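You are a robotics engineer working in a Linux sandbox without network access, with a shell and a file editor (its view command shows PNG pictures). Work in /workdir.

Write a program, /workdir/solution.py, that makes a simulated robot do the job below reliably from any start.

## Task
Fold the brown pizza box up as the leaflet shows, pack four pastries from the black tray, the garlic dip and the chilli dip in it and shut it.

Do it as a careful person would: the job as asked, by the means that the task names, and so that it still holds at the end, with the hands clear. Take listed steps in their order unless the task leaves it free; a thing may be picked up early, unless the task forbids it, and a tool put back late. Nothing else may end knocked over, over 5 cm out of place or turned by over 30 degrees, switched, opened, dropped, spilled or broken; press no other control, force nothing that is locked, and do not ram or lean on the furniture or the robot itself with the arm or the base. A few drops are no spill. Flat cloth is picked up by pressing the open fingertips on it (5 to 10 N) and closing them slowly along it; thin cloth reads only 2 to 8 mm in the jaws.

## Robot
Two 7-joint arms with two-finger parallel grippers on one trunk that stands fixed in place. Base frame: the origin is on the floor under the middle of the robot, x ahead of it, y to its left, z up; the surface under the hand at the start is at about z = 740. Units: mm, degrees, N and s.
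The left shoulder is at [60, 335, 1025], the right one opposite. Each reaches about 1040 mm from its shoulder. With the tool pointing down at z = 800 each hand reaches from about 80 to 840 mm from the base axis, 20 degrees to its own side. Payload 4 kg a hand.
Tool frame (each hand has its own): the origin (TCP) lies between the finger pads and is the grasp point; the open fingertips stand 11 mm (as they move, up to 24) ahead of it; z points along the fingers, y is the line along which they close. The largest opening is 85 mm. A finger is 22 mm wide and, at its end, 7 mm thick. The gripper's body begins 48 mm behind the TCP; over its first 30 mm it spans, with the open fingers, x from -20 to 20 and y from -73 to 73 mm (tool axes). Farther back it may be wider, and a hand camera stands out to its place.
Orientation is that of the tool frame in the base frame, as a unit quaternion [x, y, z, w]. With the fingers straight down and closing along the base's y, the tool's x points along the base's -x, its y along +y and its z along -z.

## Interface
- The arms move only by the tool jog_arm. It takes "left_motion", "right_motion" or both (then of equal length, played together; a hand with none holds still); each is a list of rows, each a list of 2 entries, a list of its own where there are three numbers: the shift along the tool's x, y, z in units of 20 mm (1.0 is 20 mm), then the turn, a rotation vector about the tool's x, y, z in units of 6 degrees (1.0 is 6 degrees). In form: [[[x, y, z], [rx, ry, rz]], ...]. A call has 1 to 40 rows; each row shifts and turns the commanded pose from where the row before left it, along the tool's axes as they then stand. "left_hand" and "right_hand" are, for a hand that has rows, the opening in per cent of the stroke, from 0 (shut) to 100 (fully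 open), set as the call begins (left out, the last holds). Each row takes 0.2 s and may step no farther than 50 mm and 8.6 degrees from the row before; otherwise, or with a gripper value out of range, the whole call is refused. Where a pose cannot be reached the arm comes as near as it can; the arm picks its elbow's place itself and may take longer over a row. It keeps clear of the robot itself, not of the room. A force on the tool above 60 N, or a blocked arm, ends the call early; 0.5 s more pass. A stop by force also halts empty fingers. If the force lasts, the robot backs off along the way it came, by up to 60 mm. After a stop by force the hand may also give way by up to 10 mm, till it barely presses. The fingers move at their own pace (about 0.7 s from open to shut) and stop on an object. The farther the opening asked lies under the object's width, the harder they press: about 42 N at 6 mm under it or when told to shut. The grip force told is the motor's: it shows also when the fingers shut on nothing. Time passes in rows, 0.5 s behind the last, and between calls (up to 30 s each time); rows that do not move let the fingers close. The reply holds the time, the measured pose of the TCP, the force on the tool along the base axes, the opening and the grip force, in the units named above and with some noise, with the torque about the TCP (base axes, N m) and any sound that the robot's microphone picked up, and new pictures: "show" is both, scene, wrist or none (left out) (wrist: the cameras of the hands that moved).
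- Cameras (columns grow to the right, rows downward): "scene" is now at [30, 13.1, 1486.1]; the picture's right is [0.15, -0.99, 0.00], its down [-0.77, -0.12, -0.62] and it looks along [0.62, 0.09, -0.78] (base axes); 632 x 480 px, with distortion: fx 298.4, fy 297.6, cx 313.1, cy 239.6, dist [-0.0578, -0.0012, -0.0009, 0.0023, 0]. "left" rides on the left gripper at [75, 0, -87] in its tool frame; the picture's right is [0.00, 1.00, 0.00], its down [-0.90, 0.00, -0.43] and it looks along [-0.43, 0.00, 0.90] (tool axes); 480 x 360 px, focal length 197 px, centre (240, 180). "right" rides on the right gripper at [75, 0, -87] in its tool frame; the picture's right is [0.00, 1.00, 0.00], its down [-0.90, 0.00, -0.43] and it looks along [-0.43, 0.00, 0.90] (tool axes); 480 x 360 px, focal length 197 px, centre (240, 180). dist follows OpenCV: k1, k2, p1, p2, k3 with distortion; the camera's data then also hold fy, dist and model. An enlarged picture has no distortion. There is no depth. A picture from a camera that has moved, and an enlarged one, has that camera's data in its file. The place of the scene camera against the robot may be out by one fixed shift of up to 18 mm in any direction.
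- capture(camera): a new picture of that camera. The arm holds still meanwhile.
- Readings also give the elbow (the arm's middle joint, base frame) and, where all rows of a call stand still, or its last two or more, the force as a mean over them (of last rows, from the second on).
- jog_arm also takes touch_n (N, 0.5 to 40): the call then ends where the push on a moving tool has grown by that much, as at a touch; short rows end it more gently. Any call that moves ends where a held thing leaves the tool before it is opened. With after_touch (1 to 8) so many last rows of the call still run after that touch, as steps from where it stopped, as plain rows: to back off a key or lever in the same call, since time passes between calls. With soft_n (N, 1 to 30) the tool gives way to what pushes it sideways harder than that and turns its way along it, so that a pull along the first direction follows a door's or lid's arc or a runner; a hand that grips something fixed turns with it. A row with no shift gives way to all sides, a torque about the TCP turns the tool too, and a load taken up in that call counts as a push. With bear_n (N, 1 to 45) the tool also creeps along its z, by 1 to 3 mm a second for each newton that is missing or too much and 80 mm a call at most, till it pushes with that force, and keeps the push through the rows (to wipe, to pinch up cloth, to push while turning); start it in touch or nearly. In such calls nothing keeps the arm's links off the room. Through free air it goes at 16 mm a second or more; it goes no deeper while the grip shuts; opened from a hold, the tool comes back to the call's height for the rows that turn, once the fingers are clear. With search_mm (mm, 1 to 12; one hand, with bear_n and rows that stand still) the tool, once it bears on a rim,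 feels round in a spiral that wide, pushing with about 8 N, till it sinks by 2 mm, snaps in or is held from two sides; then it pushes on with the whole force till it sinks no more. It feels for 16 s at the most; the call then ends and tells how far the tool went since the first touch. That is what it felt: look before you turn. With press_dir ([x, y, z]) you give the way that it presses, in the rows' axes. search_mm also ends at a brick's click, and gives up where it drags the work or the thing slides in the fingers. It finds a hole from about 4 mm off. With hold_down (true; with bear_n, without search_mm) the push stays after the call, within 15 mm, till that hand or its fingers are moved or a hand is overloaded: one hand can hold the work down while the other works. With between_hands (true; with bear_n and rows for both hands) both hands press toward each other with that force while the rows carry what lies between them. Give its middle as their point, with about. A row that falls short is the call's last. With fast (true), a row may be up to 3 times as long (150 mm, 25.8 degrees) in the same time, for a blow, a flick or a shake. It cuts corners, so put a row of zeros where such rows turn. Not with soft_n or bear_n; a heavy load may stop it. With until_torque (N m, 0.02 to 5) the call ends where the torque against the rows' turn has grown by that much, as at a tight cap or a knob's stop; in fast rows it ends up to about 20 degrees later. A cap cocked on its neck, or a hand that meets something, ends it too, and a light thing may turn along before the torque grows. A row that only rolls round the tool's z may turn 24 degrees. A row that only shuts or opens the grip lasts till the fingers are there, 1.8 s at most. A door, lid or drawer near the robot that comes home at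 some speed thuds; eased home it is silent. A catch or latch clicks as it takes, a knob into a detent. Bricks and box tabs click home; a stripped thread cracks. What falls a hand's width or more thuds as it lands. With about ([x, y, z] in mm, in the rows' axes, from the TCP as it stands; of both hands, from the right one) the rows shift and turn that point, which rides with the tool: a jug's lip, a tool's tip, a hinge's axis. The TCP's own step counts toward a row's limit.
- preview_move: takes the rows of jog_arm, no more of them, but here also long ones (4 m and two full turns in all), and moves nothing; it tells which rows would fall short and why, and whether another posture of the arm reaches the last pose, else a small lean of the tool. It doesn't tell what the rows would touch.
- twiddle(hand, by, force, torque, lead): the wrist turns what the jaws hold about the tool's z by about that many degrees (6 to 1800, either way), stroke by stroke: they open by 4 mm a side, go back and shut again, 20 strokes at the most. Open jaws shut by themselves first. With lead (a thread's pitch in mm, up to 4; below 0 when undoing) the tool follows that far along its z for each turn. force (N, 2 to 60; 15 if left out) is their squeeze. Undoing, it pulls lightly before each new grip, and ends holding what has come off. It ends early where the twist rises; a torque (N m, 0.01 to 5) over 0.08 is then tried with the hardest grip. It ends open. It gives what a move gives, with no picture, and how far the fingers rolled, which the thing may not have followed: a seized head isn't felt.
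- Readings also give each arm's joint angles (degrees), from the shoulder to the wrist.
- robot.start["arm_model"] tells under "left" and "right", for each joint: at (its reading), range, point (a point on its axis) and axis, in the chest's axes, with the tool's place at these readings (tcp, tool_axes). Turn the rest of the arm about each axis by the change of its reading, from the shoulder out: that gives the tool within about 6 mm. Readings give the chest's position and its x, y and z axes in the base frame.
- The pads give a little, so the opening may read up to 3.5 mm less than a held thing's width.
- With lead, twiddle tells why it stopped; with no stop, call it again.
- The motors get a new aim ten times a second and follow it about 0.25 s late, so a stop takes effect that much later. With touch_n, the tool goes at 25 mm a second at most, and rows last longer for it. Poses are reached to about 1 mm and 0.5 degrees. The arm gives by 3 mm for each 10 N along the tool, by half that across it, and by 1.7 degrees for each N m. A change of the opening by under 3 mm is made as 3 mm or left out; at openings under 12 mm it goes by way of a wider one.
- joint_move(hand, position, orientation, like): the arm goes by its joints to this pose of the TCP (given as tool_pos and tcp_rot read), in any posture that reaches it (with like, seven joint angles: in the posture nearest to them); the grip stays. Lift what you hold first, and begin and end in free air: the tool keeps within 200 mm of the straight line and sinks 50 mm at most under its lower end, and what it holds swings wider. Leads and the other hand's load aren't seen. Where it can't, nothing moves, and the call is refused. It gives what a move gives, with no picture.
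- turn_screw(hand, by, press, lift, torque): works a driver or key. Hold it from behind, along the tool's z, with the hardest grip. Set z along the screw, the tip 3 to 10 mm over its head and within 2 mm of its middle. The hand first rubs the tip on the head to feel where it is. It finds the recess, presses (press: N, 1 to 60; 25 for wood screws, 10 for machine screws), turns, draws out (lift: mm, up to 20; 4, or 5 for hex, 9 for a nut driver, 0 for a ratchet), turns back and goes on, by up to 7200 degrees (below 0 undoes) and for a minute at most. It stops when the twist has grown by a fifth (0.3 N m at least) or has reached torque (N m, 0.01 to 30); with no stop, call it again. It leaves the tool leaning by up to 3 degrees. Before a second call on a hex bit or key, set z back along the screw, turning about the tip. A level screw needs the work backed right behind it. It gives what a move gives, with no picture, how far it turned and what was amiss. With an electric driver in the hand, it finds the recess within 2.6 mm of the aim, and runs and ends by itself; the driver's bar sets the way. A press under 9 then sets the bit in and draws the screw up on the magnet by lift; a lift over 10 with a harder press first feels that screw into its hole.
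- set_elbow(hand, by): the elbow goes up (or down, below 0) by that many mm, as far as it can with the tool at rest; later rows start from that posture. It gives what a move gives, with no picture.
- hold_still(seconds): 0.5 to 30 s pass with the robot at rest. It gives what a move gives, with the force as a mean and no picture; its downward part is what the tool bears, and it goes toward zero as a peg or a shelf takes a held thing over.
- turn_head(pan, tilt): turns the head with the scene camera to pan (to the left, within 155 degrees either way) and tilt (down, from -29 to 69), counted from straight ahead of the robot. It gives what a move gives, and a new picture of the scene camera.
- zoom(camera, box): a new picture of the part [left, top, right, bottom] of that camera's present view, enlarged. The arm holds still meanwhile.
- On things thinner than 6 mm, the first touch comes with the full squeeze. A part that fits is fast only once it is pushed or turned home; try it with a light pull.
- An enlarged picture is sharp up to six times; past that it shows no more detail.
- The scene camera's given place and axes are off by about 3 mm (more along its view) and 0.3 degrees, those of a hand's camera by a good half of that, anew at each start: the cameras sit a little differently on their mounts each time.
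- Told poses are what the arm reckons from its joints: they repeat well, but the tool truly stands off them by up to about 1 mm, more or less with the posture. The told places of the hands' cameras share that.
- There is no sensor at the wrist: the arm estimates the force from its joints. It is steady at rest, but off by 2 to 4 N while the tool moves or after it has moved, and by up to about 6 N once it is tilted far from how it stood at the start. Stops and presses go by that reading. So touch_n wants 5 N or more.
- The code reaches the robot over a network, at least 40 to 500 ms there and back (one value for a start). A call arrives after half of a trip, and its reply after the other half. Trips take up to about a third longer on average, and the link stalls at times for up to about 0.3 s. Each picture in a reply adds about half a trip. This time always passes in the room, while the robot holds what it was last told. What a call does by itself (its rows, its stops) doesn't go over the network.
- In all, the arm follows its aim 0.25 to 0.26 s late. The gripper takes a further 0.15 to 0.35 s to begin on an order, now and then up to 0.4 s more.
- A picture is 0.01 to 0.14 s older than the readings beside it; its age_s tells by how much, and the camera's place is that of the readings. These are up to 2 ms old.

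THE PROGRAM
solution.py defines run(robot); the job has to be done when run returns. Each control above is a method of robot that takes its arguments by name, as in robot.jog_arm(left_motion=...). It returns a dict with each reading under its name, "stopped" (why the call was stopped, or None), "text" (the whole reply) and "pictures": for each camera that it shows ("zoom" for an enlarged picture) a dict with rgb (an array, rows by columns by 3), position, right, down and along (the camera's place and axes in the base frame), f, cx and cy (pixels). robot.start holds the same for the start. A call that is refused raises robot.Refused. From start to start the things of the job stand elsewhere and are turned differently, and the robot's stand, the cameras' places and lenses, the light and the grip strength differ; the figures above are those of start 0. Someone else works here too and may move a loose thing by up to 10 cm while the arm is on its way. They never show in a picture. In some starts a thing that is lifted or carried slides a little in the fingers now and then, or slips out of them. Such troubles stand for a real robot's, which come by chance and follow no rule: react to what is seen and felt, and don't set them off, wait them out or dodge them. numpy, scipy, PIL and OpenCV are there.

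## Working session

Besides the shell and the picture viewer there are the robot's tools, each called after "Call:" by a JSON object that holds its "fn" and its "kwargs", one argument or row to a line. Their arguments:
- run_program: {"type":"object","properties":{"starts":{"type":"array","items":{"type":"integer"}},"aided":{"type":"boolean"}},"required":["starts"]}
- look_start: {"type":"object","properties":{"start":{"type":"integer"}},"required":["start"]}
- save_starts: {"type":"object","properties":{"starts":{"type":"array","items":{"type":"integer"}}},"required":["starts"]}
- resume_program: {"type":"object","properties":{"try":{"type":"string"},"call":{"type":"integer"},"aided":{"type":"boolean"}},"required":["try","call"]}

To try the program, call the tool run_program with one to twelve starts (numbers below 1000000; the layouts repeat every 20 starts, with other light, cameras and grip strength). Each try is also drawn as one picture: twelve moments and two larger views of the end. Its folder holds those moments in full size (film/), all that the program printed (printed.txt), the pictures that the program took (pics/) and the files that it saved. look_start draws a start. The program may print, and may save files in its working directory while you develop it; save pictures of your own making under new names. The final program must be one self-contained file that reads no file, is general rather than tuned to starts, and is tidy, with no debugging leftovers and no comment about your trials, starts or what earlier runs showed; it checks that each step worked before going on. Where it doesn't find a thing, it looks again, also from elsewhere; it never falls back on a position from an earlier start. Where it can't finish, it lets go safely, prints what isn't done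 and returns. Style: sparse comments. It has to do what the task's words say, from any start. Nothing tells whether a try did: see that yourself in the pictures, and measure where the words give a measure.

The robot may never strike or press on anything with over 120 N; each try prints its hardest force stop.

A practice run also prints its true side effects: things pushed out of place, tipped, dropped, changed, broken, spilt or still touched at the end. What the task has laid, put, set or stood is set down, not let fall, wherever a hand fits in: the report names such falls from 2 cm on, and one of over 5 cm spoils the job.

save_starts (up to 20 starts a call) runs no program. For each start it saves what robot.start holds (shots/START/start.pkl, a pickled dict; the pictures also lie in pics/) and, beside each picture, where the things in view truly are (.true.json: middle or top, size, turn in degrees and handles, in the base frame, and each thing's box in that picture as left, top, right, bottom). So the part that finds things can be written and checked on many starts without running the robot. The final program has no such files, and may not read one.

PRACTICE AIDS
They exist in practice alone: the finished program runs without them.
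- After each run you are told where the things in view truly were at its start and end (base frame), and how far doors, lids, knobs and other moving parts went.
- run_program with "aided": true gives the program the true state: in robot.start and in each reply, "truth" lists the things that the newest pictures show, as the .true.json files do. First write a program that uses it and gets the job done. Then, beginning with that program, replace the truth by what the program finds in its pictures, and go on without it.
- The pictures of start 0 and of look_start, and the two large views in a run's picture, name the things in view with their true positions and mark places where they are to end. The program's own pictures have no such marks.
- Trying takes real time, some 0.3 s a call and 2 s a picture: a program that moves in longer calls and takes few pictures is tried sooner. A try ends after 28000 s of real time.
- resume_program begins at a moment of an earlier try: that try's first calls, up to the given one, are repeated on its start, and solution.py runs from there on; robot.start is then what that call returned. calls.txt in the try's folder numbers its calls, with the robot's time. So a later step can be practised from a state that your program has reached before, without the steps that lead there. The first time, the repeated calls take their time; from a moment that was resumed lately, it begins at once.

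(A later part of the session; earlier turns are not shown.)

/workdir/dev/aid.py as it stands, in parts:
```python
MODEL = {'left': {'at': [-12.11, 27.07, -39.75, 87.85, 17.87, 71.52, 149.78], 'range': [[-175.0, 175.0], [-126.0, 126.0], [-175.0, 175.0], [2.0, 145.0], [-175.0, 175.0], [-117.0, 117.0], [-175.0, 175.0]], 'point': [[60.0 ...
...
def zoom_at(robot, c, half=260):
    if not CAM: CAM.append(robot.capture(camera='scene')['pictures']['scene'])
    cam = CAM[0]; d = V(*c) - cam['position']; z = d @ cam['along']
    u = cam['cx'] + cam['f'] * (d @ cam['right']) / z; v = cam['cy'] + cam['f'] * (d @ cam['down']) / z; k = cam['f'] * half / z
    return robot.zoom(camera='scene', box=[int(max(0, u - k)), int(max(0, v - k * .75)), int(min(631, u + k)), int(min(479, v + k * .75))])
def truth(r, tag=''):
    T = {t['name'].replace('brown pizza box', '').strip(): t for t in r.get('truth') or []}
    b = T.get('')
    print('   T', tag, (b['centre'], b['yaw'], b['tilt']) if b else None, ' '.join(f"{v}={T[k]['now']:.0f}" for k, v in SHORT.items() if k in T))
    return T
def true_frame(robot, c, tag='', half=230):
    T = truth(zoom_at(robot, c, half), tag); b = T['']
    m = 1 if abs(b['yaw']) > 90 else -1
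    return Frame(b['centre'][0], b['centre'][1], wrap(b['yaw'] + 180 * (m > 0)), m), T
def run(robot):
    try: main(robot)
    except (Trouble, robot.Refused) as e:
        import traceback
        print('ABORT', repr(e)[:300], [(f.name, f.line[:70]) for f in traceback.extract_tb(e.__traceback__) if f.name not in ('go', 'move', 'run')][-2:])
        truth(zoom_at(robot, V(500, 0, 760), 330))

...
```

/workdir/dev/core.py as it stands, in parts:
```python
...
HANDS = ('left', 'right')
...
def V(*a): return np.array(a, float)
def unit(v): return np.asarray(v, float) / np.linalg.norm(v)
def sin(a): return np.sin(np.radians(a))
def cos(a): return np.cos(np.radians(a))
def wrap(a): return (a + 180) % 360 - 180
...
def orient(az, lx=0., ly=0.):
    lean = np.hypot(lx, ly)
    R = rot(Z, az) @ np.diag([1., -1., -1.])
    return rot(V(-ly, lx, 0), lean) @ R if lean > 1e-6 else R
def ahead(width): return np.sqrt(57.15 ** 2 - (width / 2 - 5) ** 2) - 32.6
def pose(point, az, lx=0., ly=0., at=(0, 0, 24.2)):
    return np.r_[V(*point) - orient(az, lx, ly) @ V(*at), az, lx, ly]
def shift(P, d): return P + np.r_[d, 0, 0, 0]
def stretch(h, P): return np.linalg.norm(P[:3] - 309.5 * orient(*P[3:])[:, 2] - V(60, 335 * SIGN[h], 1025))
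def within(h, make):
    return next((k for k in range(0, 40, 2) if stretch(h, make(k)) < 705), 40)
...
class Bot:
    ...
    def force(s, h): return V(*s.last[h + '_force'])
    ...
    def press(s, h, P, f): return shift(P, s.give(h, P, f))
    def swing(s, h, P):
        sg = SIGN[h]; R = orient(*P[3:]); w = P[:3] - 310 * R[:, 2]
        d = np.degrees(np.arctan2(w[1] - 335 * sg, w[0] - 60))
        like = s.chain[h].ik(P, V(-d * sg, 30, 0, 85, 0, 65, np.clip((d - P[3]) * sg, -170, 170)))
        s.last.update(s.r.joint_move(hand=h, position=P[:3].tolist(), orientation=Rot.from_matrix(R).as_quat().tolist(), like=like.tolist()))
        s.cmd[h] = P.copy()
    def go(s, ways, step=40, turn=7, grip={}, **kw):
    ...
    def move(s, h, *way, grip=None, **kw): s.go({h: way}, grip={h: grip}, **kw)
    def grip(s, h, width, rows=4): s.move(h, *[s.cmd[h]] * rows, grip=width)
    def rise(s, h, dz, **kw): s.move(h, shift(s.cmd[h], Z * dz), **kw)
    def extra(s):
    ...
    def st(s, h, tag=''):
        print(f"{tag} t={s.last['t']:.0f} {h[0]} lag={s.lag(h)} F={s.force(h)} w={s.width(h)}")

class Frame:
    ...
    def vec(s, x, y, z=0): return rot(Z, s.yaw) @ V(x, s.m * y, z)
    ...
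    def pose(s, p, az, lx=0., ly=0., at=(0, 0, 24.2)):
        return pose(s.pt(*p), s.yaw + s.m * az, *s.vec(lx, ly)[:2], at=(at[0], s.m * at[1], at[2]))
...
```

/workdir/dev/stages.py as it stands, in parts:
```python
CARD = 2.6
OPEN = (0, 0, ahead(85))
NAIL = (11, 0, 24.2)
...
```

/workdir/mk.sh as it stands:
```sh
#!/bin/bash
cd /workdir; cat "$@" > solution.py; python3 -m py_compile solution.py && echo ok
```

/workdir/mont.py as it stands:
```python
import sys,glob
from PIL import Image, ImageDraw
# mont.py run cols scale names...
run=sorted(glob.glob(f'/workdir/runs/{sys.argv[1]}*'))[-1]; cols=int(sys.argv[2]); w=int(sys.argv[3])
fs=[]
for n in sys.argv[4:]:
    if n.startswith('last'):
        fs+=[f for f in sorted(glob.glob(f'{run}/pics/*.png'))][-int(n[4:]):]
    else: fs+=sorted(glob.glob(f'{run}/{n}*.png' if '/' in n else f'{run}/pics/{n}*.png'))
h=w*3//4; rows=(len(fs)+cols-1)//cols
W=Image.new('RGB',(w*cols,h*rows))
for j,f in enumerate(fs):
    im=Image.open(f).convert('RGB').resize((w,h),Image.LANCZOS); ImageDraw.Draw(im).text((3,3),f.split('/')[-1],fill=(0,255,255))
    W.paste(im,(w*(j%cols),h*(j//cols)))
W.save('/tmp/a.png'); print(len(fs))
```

Call:
{"fn": "resume_program", "kwargs": {
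  "try": "012_start11",
  "call": 15,
  "aided": true
}}

```text
start 11: the program ran to its end; ended at 74 s after 21 calls; force stops 0; side effects: none; picture: runs/013_start11/film.png
truly, at the start (base frame, mm): brown pizza box middle [572.0, -33.0, 741.0], turned -180.0 degrees; pastry middle [529.0, 268.0, 755.0], turned -83.0 degrees; brown pizza box inside top [572.0, -35.0, 743.0], turned -180.0 degrees; pastry middle [729.0, 308.0, 755.0], turned -74.0 degrees; pastry middle [595.0, 281.0, 755.0], turned -80.0 degrees; pastry middle [662.0, 295.0, 755.0], turned -77.0 degrees; garlic dip middle [500.0, -458.0, 756.0], turned 68.0 degrees; chilli dip middle [584.0, -491.0, 756.0], turned 68.0 degrees; brown pizza box inner wall middle [571.0, 132.0, 741.0], turned to -0.0 degrees (shut 90.0, open 0.0); brown pizza box wall top middle [571.0, 103.0, 741.0], turned to -0.0 degrees (shut 90.0, open 0.0); black tray middle [629.0, 288.0, 745.0], turned -78.0 degrees; brown pizza box right front ear middle [444.0, 74.0, 741.0], turned to -0.0 degrees (shut 90.0, open 0.0); brown pizza box front wall middle [571.0, 74.0, 741.0], turned to -0.0 degrees (shut 90.0, open 0.0); brown pizza box right back ear middle [446.0, -141.0, 741.0], turned to 0.0 degrees (shut 90.0, open 0.0); brown pizza box right lid wing middle [457.0, -246.0, 741.0], turned to 0.0 degrees (shut 90.0, open 0.0); brown pizza box left front ear middle [698.0, 75.0, 741.0], turned to -0.0 degrees (shut 90.0, open 0.0)
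truly, at the end (base frame, mm): brown pizza box middle [457.0, -33.0, 741.0], turned -179.0 degrees; pastry middle [529.0, 268.0, 755.0], turned -83.0 degrees; brown pizza box inside top [457.0, -35.0, 743.0], turned -179.0 degrees; pastry middle [729.0, 308.0, 755.0], turned -74.0 degrees; pastry middle [595.0, 281.0, 755.0], turned -80.0 degrees; pastry middle [662.0, 295.0, 755.0], turned -77.0 degrees; garlic dip middle [500.0, -458.0, 756.0], turned 68.0 degrees; chilli dip middle [584.0, -491.0, 756.0], turned 68.0 degrees; brown pizza box left side middle [571.0, -31.0, 764.0], turned to 62.2 degrees (shut 90.0, open 0.0); brown pizza box left back ear middle [573.0, -138.0, 764.0], turned to 0.0 degrees (shut 90.0, open 0.0); brown pizza box left front ear middle [569.0, 76.0, 764.0], turned to 0.0 degrees (shut 90.0, open 0.0); brown pizza box back wall middle [460.0, -141.0, 742.0], turned to 0.0 degrees (shut 90.0, open 0.0); brown pizza box front wall middle [455.0, 74.0, 742.0], turned to 0.0 degrees (shut 90.0, open 0.0); brown pizza box wall top middle [455.0, 103.0, 742.0], turned to 0.0 degrees (shut 90.0, open 0.0); brown pizza box inner wall middle [454.0, 131.0, 742.0], turned to -0.0 degrees (shut 90.0, open 0.0); brown pizza box right side middle [330.0, -36.0, 742.0], turned to 0.0 degrees (shut 90.0, open 0.0)
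truly, parts that move: brown pizza box inner wall turns from 90 (shut) to 0 (open) degrees: -0 at the start, -0 to -0 on the way, -0 at the end; brown pizza box wall top turns from 90 (shut) to 0 (open) degrees: -0 at the start, -0 to -0 on the way, 0 at the end; brown pizza box right front ear turns from 90 (shut) to 0 (open) degrees: -0 at the start, -0 to -0 on the way, 0 at the end; brown pizza box front wall turns from 90 (shut) to 0 (open) degrees: -0 at the start, -0 to -0 on the way, 0 at the end; brown pizza box right back ear turns from 90 (shut) to 0 (open) degrees: 0 at the start, 0 to 0 on the way, 0 at the end; brown pizza box right lid wing turns from 90 (shut) to 0 (open) degrees: 0 at the start, 0 to 0 on the way, 0 at the end; brown pizza box left front ear turns from 90 (shut) to 0 (open) degrees: -0 at the start, -0 to -0 on the way, 0 at the end; brown pizza box lid flap turns from 90 (shut) to 0 (open) degrees: 0 at the start, 0 to 0 on the way, 0 at the end
   T  ([467.0, -34.0, 742.0], -180.0, 0) Rs=0 Ls=0 Rbe=0 Lbe=0 fw=0 wt=0 bw=-0 lid=0
side lean 40
seesaw t=47 l lag=[ 0.9 -0.6  1.2] F=[1.1 1.3 1.8] w=0.0
   T tipped ([465.0, -34.0, 758.0], -180.0, 14) Rs=0 Ls=0 Rfe=0 Lfe=0 Rbe=0 Lbe=0 fw=0 wt=0
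   T resting ([464.0, -34.0, 753.0], -179.0, 10) Rs=0 Ls=0 Rfe=0 Lfe=0 Rbe=0 Lbe=0 fw=0 bw=-0
hold t=64 l lag=[ 3.8 -4.3 20. ] F=[-2.7  2.4 31.2] w=85.5
under t=64 r lag=[ 0.6 -0.5  0.7] F=[ 2.3 -4.1 -3.7] w=0.0
   T 35 ([457.0, -33.0, 741.0], -179.0, 0) Rs=0 Ls=34 Lfe=0 Lbe=0 fw=0 wt=0 iw=0 bw=0
over t=68 r lag=[0.6 1.2 4.8] F=[ 3.2 -2.   4.9] w=0.0
   T end ([457.0, -33.0, 741.0], -179.0, 0) Rs=0 Ls=123 Lfe=0 Lbe=0 fw=0 wt=0 iw=-0 bw=0
   T done ([457.0, -33.0, 741.0], -179.0, 0) Rs=0 Ls=62 Lfe=0 Lbe=0 fw=0 wt=0 iw=-0 bw=0
```

```bash
cd /workdir; ls runs/013_start11/pics | grep png | tr '\n' ' '; cat runs/013_start11/calls.txt | tr '\n' ';'; python3 mont.py 013 3 500 last5
```

```text
022_scene.png 023_zoom.png 029_zoom.png 035_zoom.png 039_zoom.png 042_zoom.png 047_zoom.png 1 7.7 s joint_move;2 16.0 s joint_move;3 16.1 s capture;4 16.3 s zoom;5 19.7 s jog_arm;6 21.3 s jog_arm;7 24.7 s jog_arm;8 26.1 s jog_arm;9 27.1 s jog_arm;10 27.2 s zoom;11 28.4 s jog_arm;12 30.0 s jog_arm;13 31.0 s jog_arm;14 32.4 s jog_arm;15 33.4 s jog_arm;16 33.5 s capture;17 33.6 s zoom;18 35.2 s jog_arm;19 43.8 s joint_move;20 45.1 s jog_arm;21 47.3 s jog_arm;22 47.4 s zoom;23 49.3 s jog_arm;24 50.9 s jog_arm;25 52.7 s jog_arm;26 53.8 s jog_arm;27 53.9 s zoom;28 61.1 s jog_arm;29 64.3 s jog_arm;30 64.4 s zoom;31 67.5 s jog_arm;32 67.6 s zoom;33 70.8 s jog_arm;34 72.3 s jog_arm;35 73.7 s jog_arm;36 73.8 s zoom;5
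```

View /tmp/a.png

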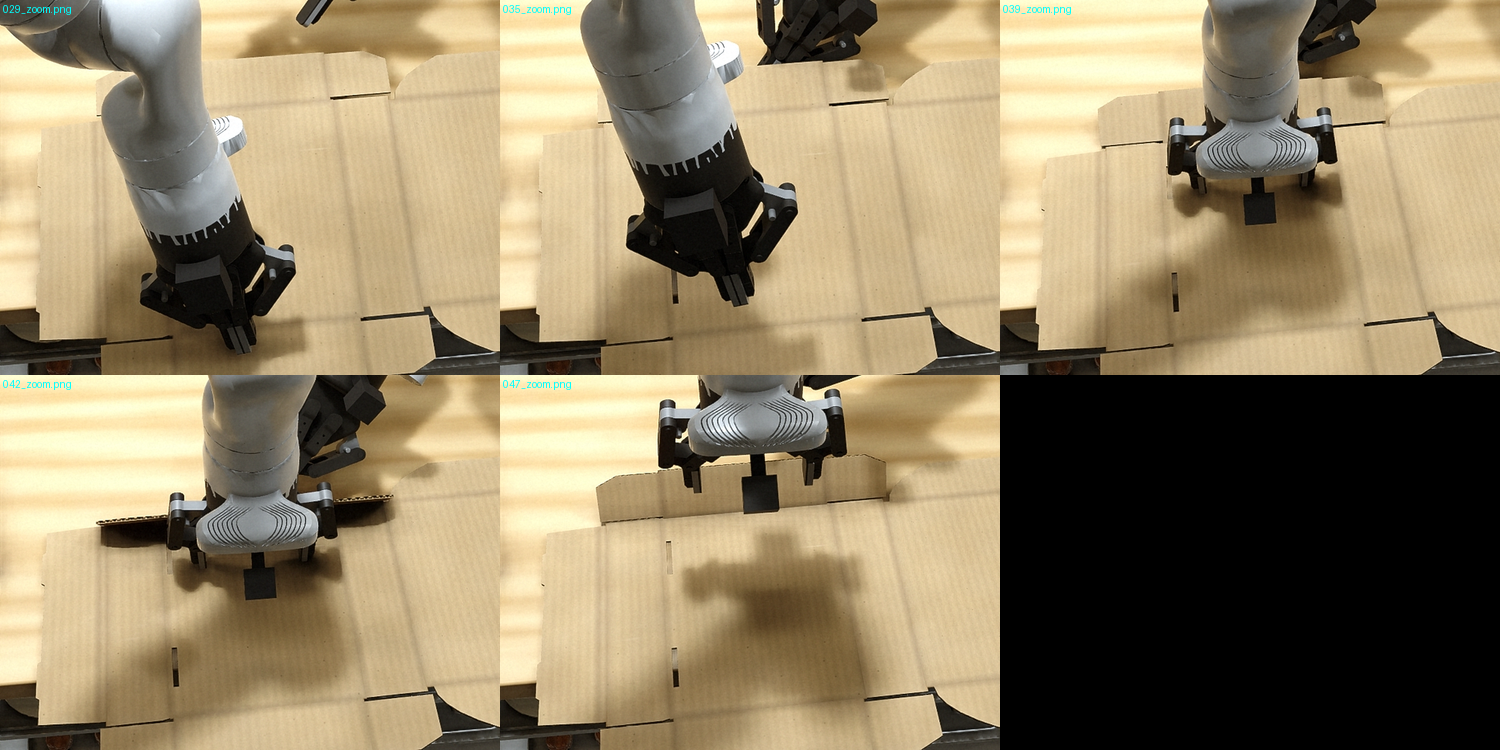

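```bash
cd /workdir; cat > dev/m.py <<'E'
def main(robot):
    b = Bot(robot); F, K = HANDS
    B, T = true_frame(robot, V(467, -33, 740))
    def log(tag):
        T = {t['name'].replace('brown pizza box', '').strip(): t for t in zoom_at(robot, B.c + X * 50, 230)['truth']}
        print(tag, 'Ls', T.get('left side', {}).get('now'), T['']['centre'], 'F', b.force(K))
    def finger(a, rad, lean=30): return B.pose(V(101.5 + rad * cos(a), -15, rad * sin(a) + 1), 180, lean, -30, at=NAIL)
    def normal(a): return B.vec(-sin(a), 0, cos(a))
    H = B.pose((-10, 0, CARD), -180, -10, 5, at=OPEN)
    b.move(F, shift(H, Z * 90), shift(H, Z * 10), grip=85); b.move(F, b.press(F, H, -28 * Z), step=4)
    b.move(K, finger(50, 75), finger(50, 42))
    def fold(a0, a1, wait=0, f=7):
        b.move(K, *[b.press(K, finger(a - 2.5, 42), f * normal(a)) for a in np.linspace(a0, a1, 9)], step=10)
        b.last.update(robot.hold_still(seconds=max(wait, .5))); log(f'at {a1}')
        b.move(K, *[finger(a, 42) for a in np.linspace(a1 - 8, 50, 8)], step=12)
        b.last.update(robot.hold_still(seconds=.5)); log('   free')
    fold(50, 90); fold(50, 110); fold(50, 128); fold(50, 128, 20); fold(50, 128); fold(50, 150); fold(50, 175); fold(50, 175, 10)
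    robot.hold_still(seconds=30); log('later')
E
./mk.sh dev/core.py dev/aid.py dev/stages.py dev/m.py
```

```text
ok
```

Call:
{"fn": "resume_program", "kwargs": {
  "try": "013_start11",
  "call": 35,
  "aided": true
}}

```text
start 11: the program ran to its end; ended at 203 s after 55 calls; force stops 0; side effects: pz box is still touched; picture: runs/014_start11/film.png
truly, at the start (base frame, mm): brown pizza box middle [572.0, -33.0, 741.0], turned -180.0 degrees; pastry middle [529.0, 268.0, 755.0], turned -83.0 degrees; brown pizza box inside top [572.0, -35.0, 743.0], turned -180.0 degrees; pastry middle [729.0, 308.0, 755.0], turned -74.0 degrees; pastry middle [595.0, 281.0, 755.0], turned -80.0 degrees; pastry middle [662.0, 295.0, 755.0], turned -77.0 degrees; garlic dip middle [500.0, -458.0, 756.0], turned 68.0 degrees; chilli dip middle [584.0, -491.0, 756.0], turned 68.0 degrees; brown pizza box inner wall middle [571.0, 132.0, 741.0], turned to -0.0 degrees (shut 90.0, open 0.0); brown pizza box wall top middle [571.0, 103.0, 741.0], turned to -0.0 degrees (shut 90.0, open 0.0); black tray middle [629.0, 288.0, 745.0], turned -78.0 degrees; brown pizza box right front ear middle [444.0, 74.0, 741.0], turned to -0.0 degrees (shut 90.0, open 0.0); brown pizza box front wall middle [571.0, 74.0, 741.0], turned to -0.0 degrees (shut 90.0, open 0.0); brown pizza box right back ear middle [446.0, -141.0, 741.0], turned to 0.0 degrees (shut 90.0, open 0.0); brown pizza box right lid wing middle [457.0, -246.0, 741.0], turned to 0.0 degrees (shut 90.0, open 0.0); brown pizza box left front ear middle [698.0, 75.0, 741.0], turned to -0.0 degrees (shut 90.0, open 0.0)
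truly, at the end (base frame, mm): brown pizza box middle [457.0, -37.0, 741.0], turned -179.0 degrees; pastry middle [529.0, 268.0, 755.0], turned -83.0 degrees; brown pizza box inside top [457.0, -39.0, 743.0], turned -179.0 degrees; pastry middle [729.0, 308.0, 755.0], turned -74.0 degrees; pastry middle [595.0, 281.0, 755.0], turned -80.0 degrees; pastry middle [662.0, 295.0, 755.0], turned -77.0 degrees; garlic dip middle [500.0, -458.0, 756.0], turned 68.0 degrees; chilli dip middle [584.0, -491.0, 756.0], turned 68.0 degrees; brown pizza box left side middle [557.0, -35.0, 767.0], turned to 93.1 degrees (shut 90.0, open 0.0); brown pizza box left back ear middle [574.0, -137.0, 768.0], turned to -31.1 degrees (shut 90.0, open 0.0); brown pizza box front wall middle [455.0, 70.0, 742.0], turned to 0.0 degrees (shut 90.0, open 0.0); brown pizza box right side middle [330.0, -40.0, 742.0], turned to 0.0 degrees (shut 90.0, open 0.0); brown pizza box back wall middle [459.0, -144.0, 741.0], turned to 0.0 degrees (shut 90.0, open 0.0); brown pizza box wall top middle [454.0, 99.0, 742.0], turned to -0.0 degrees (shut 90.0, open 0.0); brown pizza box left front ear middle [572.0, 68.0, 768.0], turned to -34.9 degrees (shut 90.0, open 0.0); brown pizza box right front ear middle [328.0, 67.0, 742.0], turned to -0.0 degrees (shut 90.0, open 0.0)
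truly, parts that move: brown pizza box inner wall turns from 90 (shut) to 0 (open) degrees: -0 at the start, -0 to -0 on the way, -0 at the end; brown pizza box wall top turns from 90 (shut) to 0 (open) degrees: -0 at the start, -0 to -0 on the way, -0 at the end; brown pizza box right front ear turns from 90 (shut) to 0 (open) degrees: -0 at the start, -0 to -0 on the way, -0 at the end; brown pizza box front wall turns from 90 (shut) to 0 (open) degrees: -0 at the start, -0 to -0 on the way, 0 at the end; brown pizza box right back ear turns from 90 (shut) to 0 (open) degrees: 0 at the start, 0 to 0 on the way, 0 at the end; brown pizza box right lid wing turns from 90 (shut) to 0 (open) degrees: 0 at the start, 0 to 0 on the way, 0 at the end; brown pizza box left front ear turns from 90 (shut) to 0 (open) degrees: -0 at the start, -62.7 to -0 on the way, -34.9 at the end; brown pizza box back wall turns from 90 (shut) to 0 (open) degrees: -0 at the start, -0 to -0 on the way, 0 at the end
   T  ([457.0, -33.0, 741.0], -179.0, 0) Rs=0 Ls=62 Lfe=0 Lbe=0 fw=0 wt=0 iw=-0 bw=0
at 90 Ls 95.0 [457.0, -34.0, 741.0] F [ 3.1 -0.6  0.1]
   free Ls 62.2 [457.0, -34.0, 741.0] F [-0.4  0.3  2.5]
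at 110 Ls 115.7 [457.0, -34.0, 741.0] F [2.2 1.1 1.9]
   free Ls 63.5 [457.0, -34.0, 741.0] F [-0.6 -0.1  1.2]
at 128 Ls 133.5 [457.0, -34.0, 741.0] F [2.7 1.  2.2]
   free Ls 71.8 [457.0, -34.0, 741.0] F [-0.7 -2.7  3. ]
at 128 Ls 134.1 [457.0, -35.0, 741.0] F [3.7 0.3 2.9]
   free Ls 79.7 [457.0, -35.0, 741.0] F [ 0.9 -0.4  0.6]
at 128 Ls 133.8 [457.0, -35.0, 741.0] F [ 2.8 -0.9  2.1]
   free Ls 79.7 [457.0, -36.0, 741.0] F [-1.  -1.1  0.6]
at 150 Ls 144.7 [457.0, -36.0, 741.0] F [10.2 -2.1 10.6]
   free Ls 83.0 [457.0, -36.0, 741.0] F [ 0.  -2.6  2.1]
at 175 Ls 155.7 [457.0, -36.0, 741.0] F [ 4.2 -0.7 28.5]
   free Ls 88.7 [457.0, -36.0, 741.0] F [-1.3 -0.3  1.3]
at 175 Ls 155.9 [457.0, -36.0, 741.0] F [ 3.4 -4.3 31.2]
   free Ls 93.1 [457.0, -36.0, 741.0] F [-0.5 -1.3  1.3]
later Ls 93.1 [457.0, -37.0, 741.0] F [-0.5 -1.3  1.3]
```

```bash
cd /workdir
cat > dev/stages.py <<'E'
CARD = 2.6
OPEN = (0, 0, ahead(85))
NAIL = (11, 0, 24.2)
def slide(b, h, B, G, spot=(0, -50)):
    a = B.pose((*spot, CARD), 0, at=OPEN); z = G.pose((*spot, CARD), 0, at=OPEN)
    b.move(h, shift(a, Z * 60), shift(a, Z * 6), grip=85)
    b.move(h, b.press(h, a, -9 * Z), step=3)
    b.move(h, b.press(h, z, -9 * Z + 3 * unit(z[:3] - a[:3])), step=8, turn=2)
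    b.move(h, shift(z, Z * 5), step=4); b.rise(h, 60)

def hold(b, h, B, spot, az, lean=(0, 0), force=28, high=90):
    H = B.pose((*spot, CARD), az, *lean, at=OPEN)
    b.move(h, shift(H, Z * high), shift(H, Z * 8), grip=85)
    b.move(h, b.press(h, H, -force * Z), step=4)
    return H
def unhold(b, h, H, high=100):
    b.move(h, shift(H, Z * 4), step=5); b.move(h, shift(H, Z * high))

def far_side(b, B, edge, log):
    F, K = HANDS[::B.m]
    lip = edge - B.c[0]
    A = B.pose((lip - 45, 20, CARD), 0, 15, 12, at=NAIL)
    b.move(F, shift(A, Z * 70), grip=0)
    k = min(32, within(K, lambda k: B.pose((160, -15, 15), 180, 30, -k, at=NAIL)))
    def finger(a, r, lean): return B.pose((101.5 + r * cos(a), -15, r * sin(a) + 1), 180, lean, -k, at=NAIL)
    under = lambda x, z: B.pose((x, -15, z), 180, 30, -k, at=NAIL)
    b.swing(K, under(160, 100))
    b.move(F, shift(A, Z * 6))
    b.move(F, shift(A, -Z * 10), step=2)
    b.move(K, under(160, 90), under(160, 15), grip=0)
    b.move(K, under(133, 15), step=6)
    b.move(F, shift(A, Z * 8), step=3); b.rise(F, 70)
    log('resting')
    H = B.pose((30, 0, CARD), -180, -6, 0, at=OPEN)
    b.move(F, shift(H, Z * 90), shift(H, Z * 30), grip=85)
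    normal = lambda a: B.vec(-sin(a), 0, cos(a))
    b.go({F: [b.press(F, H, -28 * Z)], K: [b.press(K, finger(30, 36, 33), 7 * normal(30))]}, step=4)
    b.move(K, *[b.press(K, finger(a, np.interp(a, [30, 70], [36, 42]), 33), 6 * normal(a)) for a in np.linspace(30, 130, 13)[1:]], step=10)
    b.wait(12); log('end')
    b.move(K, *[finger(a, 46, 30) for a in (115, 95, 75, 60)], shift(finger(60, 52, 25), Z * 70), step=12)
    unhold(b, F, H)

def near_side(b, B, G, log):
    F, K = HANDS[::B.m]
    def pinch(B, tilt=0, lean=0, dz=0):
        hinge = V(-101.5 + 203 * cos(tilt), 40, 203 * sin(tilt) + dz)
        return B.pose(hinge + 22 * V(sin(lean), 0, cos(lean)), 90, lean, 0)
    b.move(K, G.pose((-60, -200, 160), 180, 0, -10), grip=85)
    P = shift(pinch(B), B.vec(3, 0))
    b.move(F, shift(P, Z * 80), grip=50); b.move(F, P); b.grip(F, 0); b.st(F, 'pinched')
    b.move(F, pinch(B, dz=2), pinch(G, dz=2), pinch(G), step=12, turn=3)
    B = log('carried')
    H = hold(b, K, G, (-122, -35), 180, (0, -2), 25)
    arc = [pinch(G, t, -t * .35) for t in np.linspace(0, 46, 9)]
    b.move(F, *arc[1:], step=14); b.st(F, 'lifted'); b.st(K, 'holding')
    b.wait(8); log('lifted')
    b.move(F, *arc[-2::-1], step=14)
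    unhold(b, K, H, 70)
    b.grip(F, 50); b.rise(F, 80)
    B = log('down')
    H = hold(b, F, B, (15, 25), 0, (3, 2))
    def finger(a, lean):
        u = V(-sin(lean), 0, cos(lean)); d = V(-cos(a), 0, sin(a))
        tip = V(-101.5, -45, 1.3) + 1.3 * V(-sin(a), 0, -cos(a)) + (51 * d - 12 * u if a < 90 - lean else 39 * d)
        return B.pose(tip, 180, -lean, -15, at=(-11, 0, 24.2))
    P = finger(20, 12); P0 = shift(P, B.vec(-15, 0))
    b.move(K, shift(P0, Z * 70), P0, grip=0)
    b.move(K, *[b.press(K, finger(a, 12), a / 30 * B.vec(sin(a), 0, cos(a))) for a in np.linspace(20, 131, 14)], step=8)
    b.wait(12); b.st(K, 'over'); log('end')
    b.move(K, *[finger(a, 12) for a in (115, 95, 75, 60)], step=12); b.rise(K, 80)
    unhold(b, F, H)
E
python3 - <<'E'
s=open('/workdir/dev/core.py').read()
s=s.replace("    def rise(","    def wait(s, t): s.last.update(s.r.hold_still(seconds=t))\n    def rise(")
open('/workdir/dev/core.py','w').write(s)
E
cat > dev/m.py <<'E'
def main(robot):
    b = Bot(robot); edge = 405
    B, T = true_frame(robot, V(467, -33, 740))
    log = lambda tag: true_frame(robot, V(520, -60, 760), tag, 260)[0]
    far_side(b, B, edge, log)
    B = log('done')
    near_side(b, B, Frame(edge + 157, B.c[1], 0, 1), log)
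    log('done')
E
./mk.sh dev/core.py dev/aid.py dev/stages.py dev/m.py
```

```text
ok
```

Call:
{"fn": "resume_program", "kwargs": {
  "try": "012_start11",
  "call": 15,
  "aided": true
}}

```text
start 11: the program ran to its end; ended at 35 s after 5 calls; force stops 0; side effects: none; picture: runs/015_start11/film.png
truly, at the start (base frame, mm): brown pizza box middle [572.0, -33.0, 741.0], turned -180.0 degrees; pastry middle [529.0, 268.0, 755.0], turned -83.0 degrees; brown pizza box inside top [572.0, -35.0, 743.0], turned -180.0 degrees; pastry middle [729.0, 308.0, 755.0], turned -74.0 degrees; pastry middle [595.0, 281.0, 755.0], turned -80.0 degrees; pastry middle [662.0, 295.0, 755.0], turned -77.0 degrees; garlic dip middle [500.0, -458.0, 756.0], turned 68.0 degrees; chilli dip middle [584.0, -491.0, 756.0], turned 68.0 degrees; brown pizza box inner wall middle [571.0, 132.0, 741.0], turned to -0.0 degrees (shut 90.0, open 0.0); brown pizza box wall top middle [571.0, 103.0, 741.0], turned to -0.0 degrees (shut 90.0, open 0.0); black tray middle [629.0, 288.0, 745.0], turned -78.0 degrees; brown pizza box right front ear middle [444.0, 74.0, 741.0], turned to -0.0 degrees (shut 90.0, open 0.0); brown pizza box front wall middle [571.0, 74.0, 741.0], turned to -0.0 degrees (shut 90.0, open 0.0); brown pizza box right back ear middle [446.0, -141.0, 741.0], turned to 0.0 degrees (shut 90.0, open 0.0); brown pizza box right lid wing middle [457.0, -246.0, 741.0], turned to 0.0 degrees (shut 90.0, open 0.0); brown pizza box left front ear middle [698.0, 75.0, 741.0], turned to -0.0 degrees (shut 90.0, open 0.0)
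truly, at the end (base frame, mm): brown pizza box middle [467.0, -34.0, 742.0], turned -180.0 degrees; pastry middle [529.0, 268.0, 755.0], turned -83.0 degrees; brown pizza box inside top [467.0, -35.0, 743.0], turned -180.0 degrees; pastry middle [729.0, 308.0, 755.0], turned -74.0 degrees; pastry middle [595.0, 281.0, 755.0], turned -80.0 degrees; pastry middle [662.0, 295.0, 755.0], turned -77.0 degrees; garlic dip middle [500.0, -458.0, 756.0], turned 68.0 degrees; chilli dip middle [584.0, -491.0, 756.0], turned 68.0 degrees; brown pizza box right side middle [340.0, -35.0, 742.0], turned to 0.0 degrees (shut 90.0, open 0.0); brown pizza box right front ear middle [339.0, 73.0, 742.0], turned to 0.0 degrees (shut 90.0, open 0.0); brown pizza box right back ear middle [341.0, -141.0, 742.0], turned to 0.0 degrees (shut 90.0, open 0.0); brown pizza box front wall middle [467.0, 73.0, 742.0], turned to 0.0 degrees (shut 90.0, open 0.0); brown pizza box wall top middle [466.0, 102.0, 742.0], turned to 0.0 degrees (shut 90.0, open 0.0); brown pizza box back wall middle [468.0, -141.0, 741.0], turned to -0.0 degrees (shut 90.0, open 0.0); brown pizza box inner wall middle [466.0, 131.0, 742.0], turned to 0.0 degrees (shut 90.0, open 0.0); brown pizza box lid flap middle [470.0, -341.0, 741.0], turned to 0.0 degrees (shut 90.0, open 0.0)
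truly, parts that move: brown pizza box inner wall turns from 90 (shut) to 0 (open) degrees: -0 at the start, -0 to -0 on the way, 0 at the end; brown pizza box wall top turns from 90 (shut) to 0 (open) degrees: -0 at the start, -0 to -0 on the way, 0 at the end; brown pizza box right front ear turns from 90 (shut) to 0 (open) degrees: -0 at the start, -0 to -0 on the way, 0 at the end; brown pizza box front wall turns from 90 (shut) to 0 (open) degrees: -0 at the start, -0 to -0 on the way, 0 at the end; brown pizza box right back ear turns from 90 (shut) to 0 (open) degrees: 0 at the start, 0 to 0 on the way, 0 at the end; brown pizza box right lid wing turns from 90 (shut) to 0 (open) degrees: 0 at the start, 0 to 0 on the way, 0 at the end; brown pizza box left front ear turns from 90 (shut) to 0 (open) degrees: -0 at the start, -0 to -0 on the way, -0 at the end; brown pizza box back wall turns from 90 (shut) to 0 (open) degrees: -0 at the start, -0 to -0 on the way, -0 at the end
   T  ([467.0, -34.0, 742.0], -180.0, 0) Rs=0 Ls=0 Rbe=0 Lbe=0 fw=0 wt=0 bw=-0 lid=0
ABORT Refused('it found no way there; nothing moved') [('call', 'return self._answer()'), ('_answer', 'raise Refused(got["refused"])')]
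   T  ([467.0, -34.0, 742.0], -180.0, 0) Rs=0 Rfe=0 Rbe=0 fw=0 wt=0 iw=0 bw=-0 flap=0
```

```bash
cd /workdir; cat > /tmp/t.py <<'E'
exec(open('/workdir/dev/core.py').read()); exec(open('/workdir/dev/stages.py').read())
for cx,cy in ((467,-34),(440,-34),(440,49),(420,150)):
  B=Frame(cx,cy,0,1)
  for y in (-15,-50):
    print(cx,cy,y,[int(stretch('right',B.pose((160,y,z),180,30,-k,at=NAIL))) for z in (15,100) for k in (0,20,32,40)])
E
python3 /tmp/t.py; cat > /tmp/e.py <<'E'
import pickle,numpy as np,cv2,sys
sys.path.insert(0,'/workdir/dev')
print(open('/workdir/dev/rect.py').read())
E
python3 /tmp/e.py
```

```text
467 -34 -15 [796, 761, 745, 737, 802, 765, 745, 735]
467 -34 -50 [784, 753, 740, 734, 790, 757, 741, 731]
440 -34 -15 [771, 734, 718, 710, 777, 739, 719, 708]
440 -34 -50 [759, 727, 713, 707, 765, 731, 714, 705]
440 49 -15 [805, 759, 736, 724, 811, 763, 737, 722]
440 49 -50 [790, 747, 727, 717, 796, 752, 728, 715]
420 150 -15 [840, 781, 752, 735, 845, 785, 753, 733]
420 150 -50 [821, 766, 738, 723, 826, 770, 739, 721]
import numpy as np, cv2, pickle
def project(c,P):
    d=np.asarray(P,float)-np.asarray(c['position']); z=d@np.asarray(c['along']); x=d@np.asarray(c['right'])/z; y=d@np.asarray(c['down'])/z
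    if 'dist' in c:
        k1,k2,p1,p2,k3=c['dist']; r=x*x+y*y; g=1+k1*r+k2*r*r+k3*r**3
        x,y=x*g+2*p1*x*y+p2*(r+2*x*x), y*g+p1*(r+2*y*y)+2*p2*x*y
    return np.stack([c['cx']+c['f']*x, c['cy']+c.get('fy',c['f'])*y],-1)
def top(c,x0,x1,y0,y1,res,z=741):
    X,Y=np.meshgrid(np.arange(x1,x0,-res),np.arange(y1,y0,-res),indexing='ij')
    uv=project(c,np.stack([X,Y,np.full(X.shape,z)],-1)).astype(np.float32)
    return cv2.remap(c['rgb'],uv[...,0],uv[...,1],cv2.INTER_LINEAR)
if __name__=='__main__':
    ims=[]
    for s in range(20):
        c=pickle.load(open(f'/workdir/shots/{s}/start.pkl','rb'))['pictures']['scene']
        im=top(c,100,900,-700,700,3.6)
        for x in range(200,900,100): cv2.line(im,(0,int((900-x)/3.6)),(12,int((900-x)/3.6)),(0,0,255),1)
        cv2.line(im,(0,int((900-300)/3.6)),(400,int((900-300)/3.6)),(0,0,255),1);cv2.line(im,(0,int((900-700)/3.6)),(400,int((900-700)/3.6)),(0,0,255),1)
        cv2.putText(im,str(s),(15,20),0,.7,(255,0,0),2); ims.append(im)
    cv2.imwrite('/tmp/a.png',np.vstack([np.hstack(ims[i:i+4]) for i in range(0,20,4)])[...,::-1])
```

```bash
cd /workdir; cat > callat.py <<'E'
import sys,glob
run=sorted(glob.glob(f'/workdir/runs/{sys.argv[1]}*'))[-1]
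L=[l.split() for l in open(run+'/calls.txt')]
for t in map(float,sys.argv[2:]): print(t,[l[0] for l in L if float(l[1])<=t+.05][-1])
E
cat > dev/stages.py <<'E'
CARD = 2.6
OPEN = (0, 0, ahead(85))
NAIL = (11, 0, 24.2)
def slide(b, h, B, G, spot=(0, -50)):
    a = B.pose((*spot, CARD), 0, at=OPEN); z = G.pose((*spot, CARD), 0, at=OPEN)
    b.move(h, shift(a, Z * 60), shift(a, Z * 6), grip=85)
    b.move(h, b.press(h, a, -9 * Z), step=3)
    b.move(h, b.press(h, z, -9 * Z + 3 * unit(z[:3] - a[:3])), step=8, turn=2)
    b.move(h, shift(z, Z * 5), step=4); b.rise(h, 60)

def hold(b, h, B, spot, az, lean=(0, 0), force=28, high=90):
    H = B.pose((*spot, CARD), az, *lean, at=OPEN)
    b.move(h, shift(H, Z * high), shift(H, Z * 8), grip=85)
    b.move(h, b.press(h, H, -force * Z), step=4)
    return H
def unhold(b, h, H, high=100):
    b.move(h, shift(H, Z * 4), step=5); b.move(h, shift(H, Z * high))

class Panel:
    def __init__(s, B, hinge, out, size): s.B = B; s.hinge = V(*hinge, CARD / 2); s.out = V(*out, 0); s.size = size
    def along(s, a): return s.out * cos(a) + Z * sin(a)
    def inward(s, a): return s.B.vec(*s.along(a + 90))
    def finger(s, a, az, lean, depth=14):
        R = orient(az, *lean); up = -R[:, 2]
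        slope = np.degrees(np.arctan2(up[2], up @ s.out)); face = max(a, slope)
        def half(n): return 11 * abs(R[:, 0] @ n) + 7 * abs(R[:, 1] @ n)
        n = s.along(face + 90); edge = s.hinge + s.size * s.along(a) - CARD / 2 * s.along(a + 90) - half(n) * n
        depth = min(depth, (edge[2] - half(Z) - 3) / max(sin(face), .01)) if a < 90 else depth
        return s.B.pose(edge - depth * s.along(face), az, *lean)
def push_over(b, h, panel, az, lean, a0, a1, torque, wait, back=60):
    way = [b.press(h, panel.finger(a, az, lean), np.interp(a, (a0, a1), torque) * panel.inward(a)) for a in np.linspace(a0, a1, 14)]
    b.move(h, *way, step=10); b.wait(wait); b.st(h, 'over'); LOG('over')
    b.move(h, *[panel.finger(a, az, lean) for a in np.linspace(a1 - 10, back, 6)], step=14)
    b.rise(h, 80)

def far_side(b, B, edge):
    B = Frame(*B.c[:2], B.yaw, 1 if B.c[1] < 40 else -1)
    F, K = HANDS[::B.m]
    A = B.pose((edge - B.c[0] - 45, 20, CARD), 0, 15, 12, at=NAIL)
    b.move(F, shift(A, Z * 70), grip=0)
    side = Panel(B, (101.5, -30), (1, 0), 51)
    k = within(K, lambda k: shift(side.finger(35, 180, (26, -k)), B.vec(30, 0))); lean = (26, -k); print('lean', lean)
    U = side.finger(35, 180, lean, 22); out = shift(U, B.vec(22, 0))
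    b.swing(K, shift(out, Z * 90))
    b.move(F, shift(A, Z * 6))
    b.move(F, shift(A, -Z * 11), step=2); LOG('tipped')
    b.move(K, out, grip=0); b.move(K, U, step=6)
    b.move(F, shift(A, Z * 8), step=3); b.rise(F, 70)
    LOG('resting')
    H = B.pose((35, 0, CARD), -180, -6, 0, at=OPEN)
    b.move(F, shift(H, Z * 90), shift(H, Z * 34), grip=85)
    b.go({F: [b.press(F, H, -30 * Z)], K: [b.press(K, side.finger(35, 180, lean, 18), 7 * side.inward(50))]}, step=4)
    LOG('broken')
    push_over(b, K, side, 180, lean, 40, 130, (6, 5), 12)
    unhold(b, F, H)

def near_side(b, B, G):
    F, K = HANDS[::B.m]
    def pinch(B, tilt=0, lean=0, dz=0):
        hinge = V(-101.5 + 203 * cos(tilt), 40, 203 * sin(tilt) + dz)
        return B.pose(hinge + 22 * V(sin(lean), 0, cos(lean)), 90, lean, 18)
    b.move(K, G.pose((-60, -200, 160), 180, 0, -10), grip=85)
    P = shift(pinch(B), B.vec(3, 0))
    b.move(F, shift(P, Z * 80), grip=50); b.move(F, P); b.grip(F, 0); b.st(F, 'pinched')
    b.move(F, pinch(B, dz=2), pinch(G, dz=2), pinch(G), step=12, turn=3)
    B = LOG('carried')
    H = hold(b, K, G, (-122, -35), 180, (0, -2), 25)
    arc = [pinch(G, t, -t * .35) for t in np.linspace(0, 46, 9)]
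    b.move(F, *arc[1:], step=14); b.st(F, 'lifted'); b.st(K, 'holding')
    b.wait(8); LOG('lifted')
    b.move(F, *arc[-2::-1], step=14)
    unhold(b, K, H, 70)
    b.grip(F, 50); b.rise(F, 80)
    B = LOG('down')
    H = hold(b, F, B, (15, 25), 0, (3, 2))
    side = Panel(B, (-101.5, -45), (-1, 0), 51); lean = (-12, -15)
    P = shift(side.finger(20, 180, lean), B.vec(-12, 0))
    b.move(K, shift(P, Z * 70), P, grip=0)
    push_over(b, K, side, 180, lean, 20, 130, (1, 5), 12)
    unhold(b, F, H)
E
cat >> dev/aid.py <<'E'
ROBOT = []
def LOG(tag, c=(520, -60, 760), half=280):
    r = zoom_at(ROBOT[0], V(*c), half); T = truth(r, tag)
    if '' not in T: return None
    t = T['']; m = 1 if abs(t['yaw']) > 90 else -1
    return Frame(t['centre'][0], t['centre'][1], wrap(t['yaw'] + 180 * (m > 0)), m)
E
sed -i 's/    try: main(robot)/    ROBOT.append(robot)\n    try: main(robot)/' dev/aid.py
cat > dev/m.py <<'E'
def main(robot):
    b = Bot(robot); edge = 405
    B = LOG('start'); G = Frame(edge + 38, B.c[1], 0, 1)
    slide(b, 'left', B, G); B = LOG('slid')
    far_side(b, B, edge)
    B = LOG('done'); print('T', b.last['t'])
    near_side(b, B, Frame(edge + 157, B.c[1], 0, 1))
    LOG('done')
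E
./mk.sh dev/core.py dev/aid.py dev/stages.py dev/m.py
```

```text
ok
```

Call:
{"fn": "resume_program", "kwargs": {
  "try": "012_start11",
  "call": 15,
  "aided": true
}}

```text
start 11: the program ran to its end; ended at 136 s after 44 calls; force stops 0; side effects: pz box right back ear is still touched; pz box left side is still touched; picture: runs/016_start11/film.png
truly, at the start (base frame, mm): brown pizza box middle [572.0, -33.0, 741.0], turned -180.0 degrees; pastry middle [529.0, 268.0, 755.0], turned -83.0 degrees; brown pizza box inside top [572.0, -35.0, 743.0], turned -180.0 degrees; pastry middle [729.0, 308.0, 755.0], turned -74.0 degrees; pastry middle [595.0, 281.0, 755.0], turned -80.0 degrees; pastry middle [662.0, 295.0, 755.0], turned -77.0 degrees; garlic dip middle [500.0, -458.0, 756.0], turned 68.0 degrees; chilli dip middle [584.0, -491.0, 756.0], turned 68.0 degrees; brown pizza box inner wall middle [571.0, 132.0, 741.0], turned to -0.0 degrees (shut 90.0, open 0.0); brown pizza box wall top middle [571.0, 103.0, 741.0], turned to -0.0 degrees (shut 90.0, open 0.0); black tray middle [629.0, 288.0, 745.0], turned -78.0 degrees; brown pizza box right front ear middle [444.0, 74.0, 741.0], turned to -0.0 degrees (shut 90.0, open 0.0); brown pizza box front wall middle [571.0, 74.0, 741.0], turned to -0.0 degrees (shut 90.0, open 0.0); brown pizza box right back ear middle [446.0, -141.0, 741.0], turned to 0.0 degrees (shut 90.0, open 0.0); brown pizza box right lid wing middle [457.0, -246.0, 741.0], turned to 0.0 degrees (shut 90.0, open 0.0); brown pizza box left front ear middle [698.0, 75.0, 741.0], turned to -0.0 degrees (shut 90.0, open 0.0)
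truly, at the end (base frame, mm): brown pizza box middle [563.0, -35.0, 741.0], turned 180.0 degrees; pastry middle [529.0, 268.0, 755.0], turned -83.0 degrees; brown pizza box inside top [563.0, -37.0, 743.0], turned 180.0 degrees; pastry middle [729.0, 308.0, 755.0], turned -74.0 degrees; pastry middle [595.0, 281.0, 755.0], turned -80.0 degrees; pastry middle [662.0, 295.0, 755.0], turned -77.0 degrees; garlic dip middle [500.0, -458.0, 756.0], turned 68.0 degrees; chilli dip middle [584.0, -491.0, 756.0], turned 68.0 degrees; brown pizza box right side middle [436.0, -34.0, 743.0], turned to 3.7 degrees (shut 90.0, open 0.0); brown pizza box left side middle [664.0, -35.0, 767.0], turned to 89.7 degrees (shut 90.0, open 0.0); brown pizza box left front ear middle [665.0, 72.0, 767.0], turned to 0.0 degrees (shut 90.0, open 0.0); brown pizza box right back ear middle [435.0, -141.0, 743.0], turned to -0.2 degrees (shut 90.0, open 0.0); brown pizza box front wall middle [563.0, 72.0, 742.0], turned to 0.1 degrees (shut 90.0, open 0.0); brown pizza box back wall middle [562.0, -142.0, 742.0], turned to 0.0 degrees (shut 90.0, open 0.0); brown pizza box wall top middle [563.0, 101.0, 742.0], turned to 0.0 degrees (shut 90.0, open 0.0); brown pizza box right front ear middle [436.0, 73.0, 743.0], turned to 0.0 degrees (shut 90.0, open 0.0)
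truly, parts that move: brown pizza box inner wall turns from 90 (shut) to 0 (open) degrees: -0 at the start, -0 to -0 on the way, 0 at the end; brown pizza box wall top turns from 90 (shut) to 0 (open) degrees: -0 at the start, -0 to -0 on the way, 0 at the end; brown pizza box right front ear turns from 90 (shut) to 0 (open) degrees: -0 at the start, -0 to -0 on the way, 0 at the end; brown pizza box front wall turns from 90 (shut) to 0 (open) degrees: -0 at the start, -0 to 0.1 on the way, 0.1 at the end; brown pizza box right back ear turns from 90 (shut) to 0 (open) degrees: 0 at the start, -0.2 to 0.2 on the way, -0.2 at the end; brown pizza box right lid wing turns from 90 (shut) to 0 (open) degrees: 0 at the start, 0 to 0.1 on the way, 0.1 at the end; brown pizza box left front ear turns from 90 (shut) to 0 (open) degrees: -0 at the start, -0 to -0 on the way, 0 at the end; brown pizza box back wall turns from 90 (shut) to 0 (open) degrees: -0 at the start, -0 to 3.1 on the way, 0 at the end
   T start ([467.0, -34.0, 742.0], -180.0, 0) Rs=0 Ls=0 Rbe=0 Lbe=0 fw=0 wt=0 bw=-0 lid=0
   T slid ([446.0, -35.0, 742.0], -179.0, 0) Rs=0 Ls=0 Rbe=0 Lbe=0 fw=0 wt=0 bw=-0 lid=0
lean (26, -40)
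   T tipped ([443.0, -35.0, 755.0], -179.0, 17) Rs=0 Ls=0 Rfe=0 Rbe=0 Lbe=0 fw=0 wt=0 bw=-0
   T resting ([444.0, -35.0, 750.0], -179.0, 10) Rs=0 Ls=0 Rfe=0 Lfe=0 Lbe=0 fw=0 wt=0 bw=-0
   T broken ([439.0, -35.0, 741.0], -179.0, 0) Rs=0 Ls=30 Lfe=0 Lbe=0 fw=0 wt=0 iw=-0 bw=0
over t=88 r lag=[0.9 1.4 2.7] F=[ 2.3 -0.9  0.6] w=0.0
   T over ([438.0, -35.0, 741.0], -179.0, 0) Rs=0 Ls=120 Lfe=0 Lbe=0 fw=0 wt=-0 iw=-0 bw=0
   T done ([439.0, -35.0, 742.0], -179.0, 0) Rs=0 Ls=71 Lfe=0 Lbe=0 fw=0 wt=-0 iw=-0 bw=0
T 94.3
pinched t=110 l lag=[ 0.9 -1.2  1.3] F=[-1.4 -2.2  3.6] w=2.9
   T carried ([563.0, -35.0, 742.0], 180.0, 0) Ls=89 Lfe=0 Lbe=0 fw=0 wt=0 iw=0 bw=-0 Rw=0
lifted t=122 l lag=[ 2.4  0.3 -0.3] F=[ 2.8  1.3 -0.1] w=3.6
holding t=122 r lag=[ 2.6 -0.4 12.7] F=[-3.1 -4.6 23.1] w=86.3
   T lifted ([532.0, -34.0, 814.0], -180.0, 45) Rs=45 Ls=60 Rfe=0 Lfe=0 Rbe=0 Lbe=2 fw=0 bw=3
   >> stopped in row 4 (right hand): the held thing left the tool; the commanded pose is now the measured one
ABORT Trouble('stopped in row 4 (right hand): the held thing left the tool; the commanded pose is now the measured one') [('near_side', 'unhold(b, K, H, 70)'), ('unhold', 'b.move(h, shift(H, Z * 4), step=5); b.move(h, shift(H, Z * high))')]
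   T  ([563.0, -35.0, 741.0], 180.0, 0) Rs=4 Ls=90 Rfe=0 Lfe=0 Rbe=-0 fw=0 wt=0 bw=0
```

```bash
cd /workdir; python3 mont.py 016 3 500 last3; python3 callat.py 016 94.3; tail -12 runs/016_start11/calls.txt | tr '\n' ';'
```

```text
3
94.3 43
48 107.5 s jog_arm;49 109.7 s jog_arm;50 112.9 s jog_arm;51 113.0 s zoom;52 116.0 s jog_arm;53 117.8 s jog_arm;54 121.6 s jog_arm;55 130.2 s hold_still;56 130.3 s zoom;57 134.1 s jog_arm;58 135.8 s jog_arm;59 135.9 s zoom;
```

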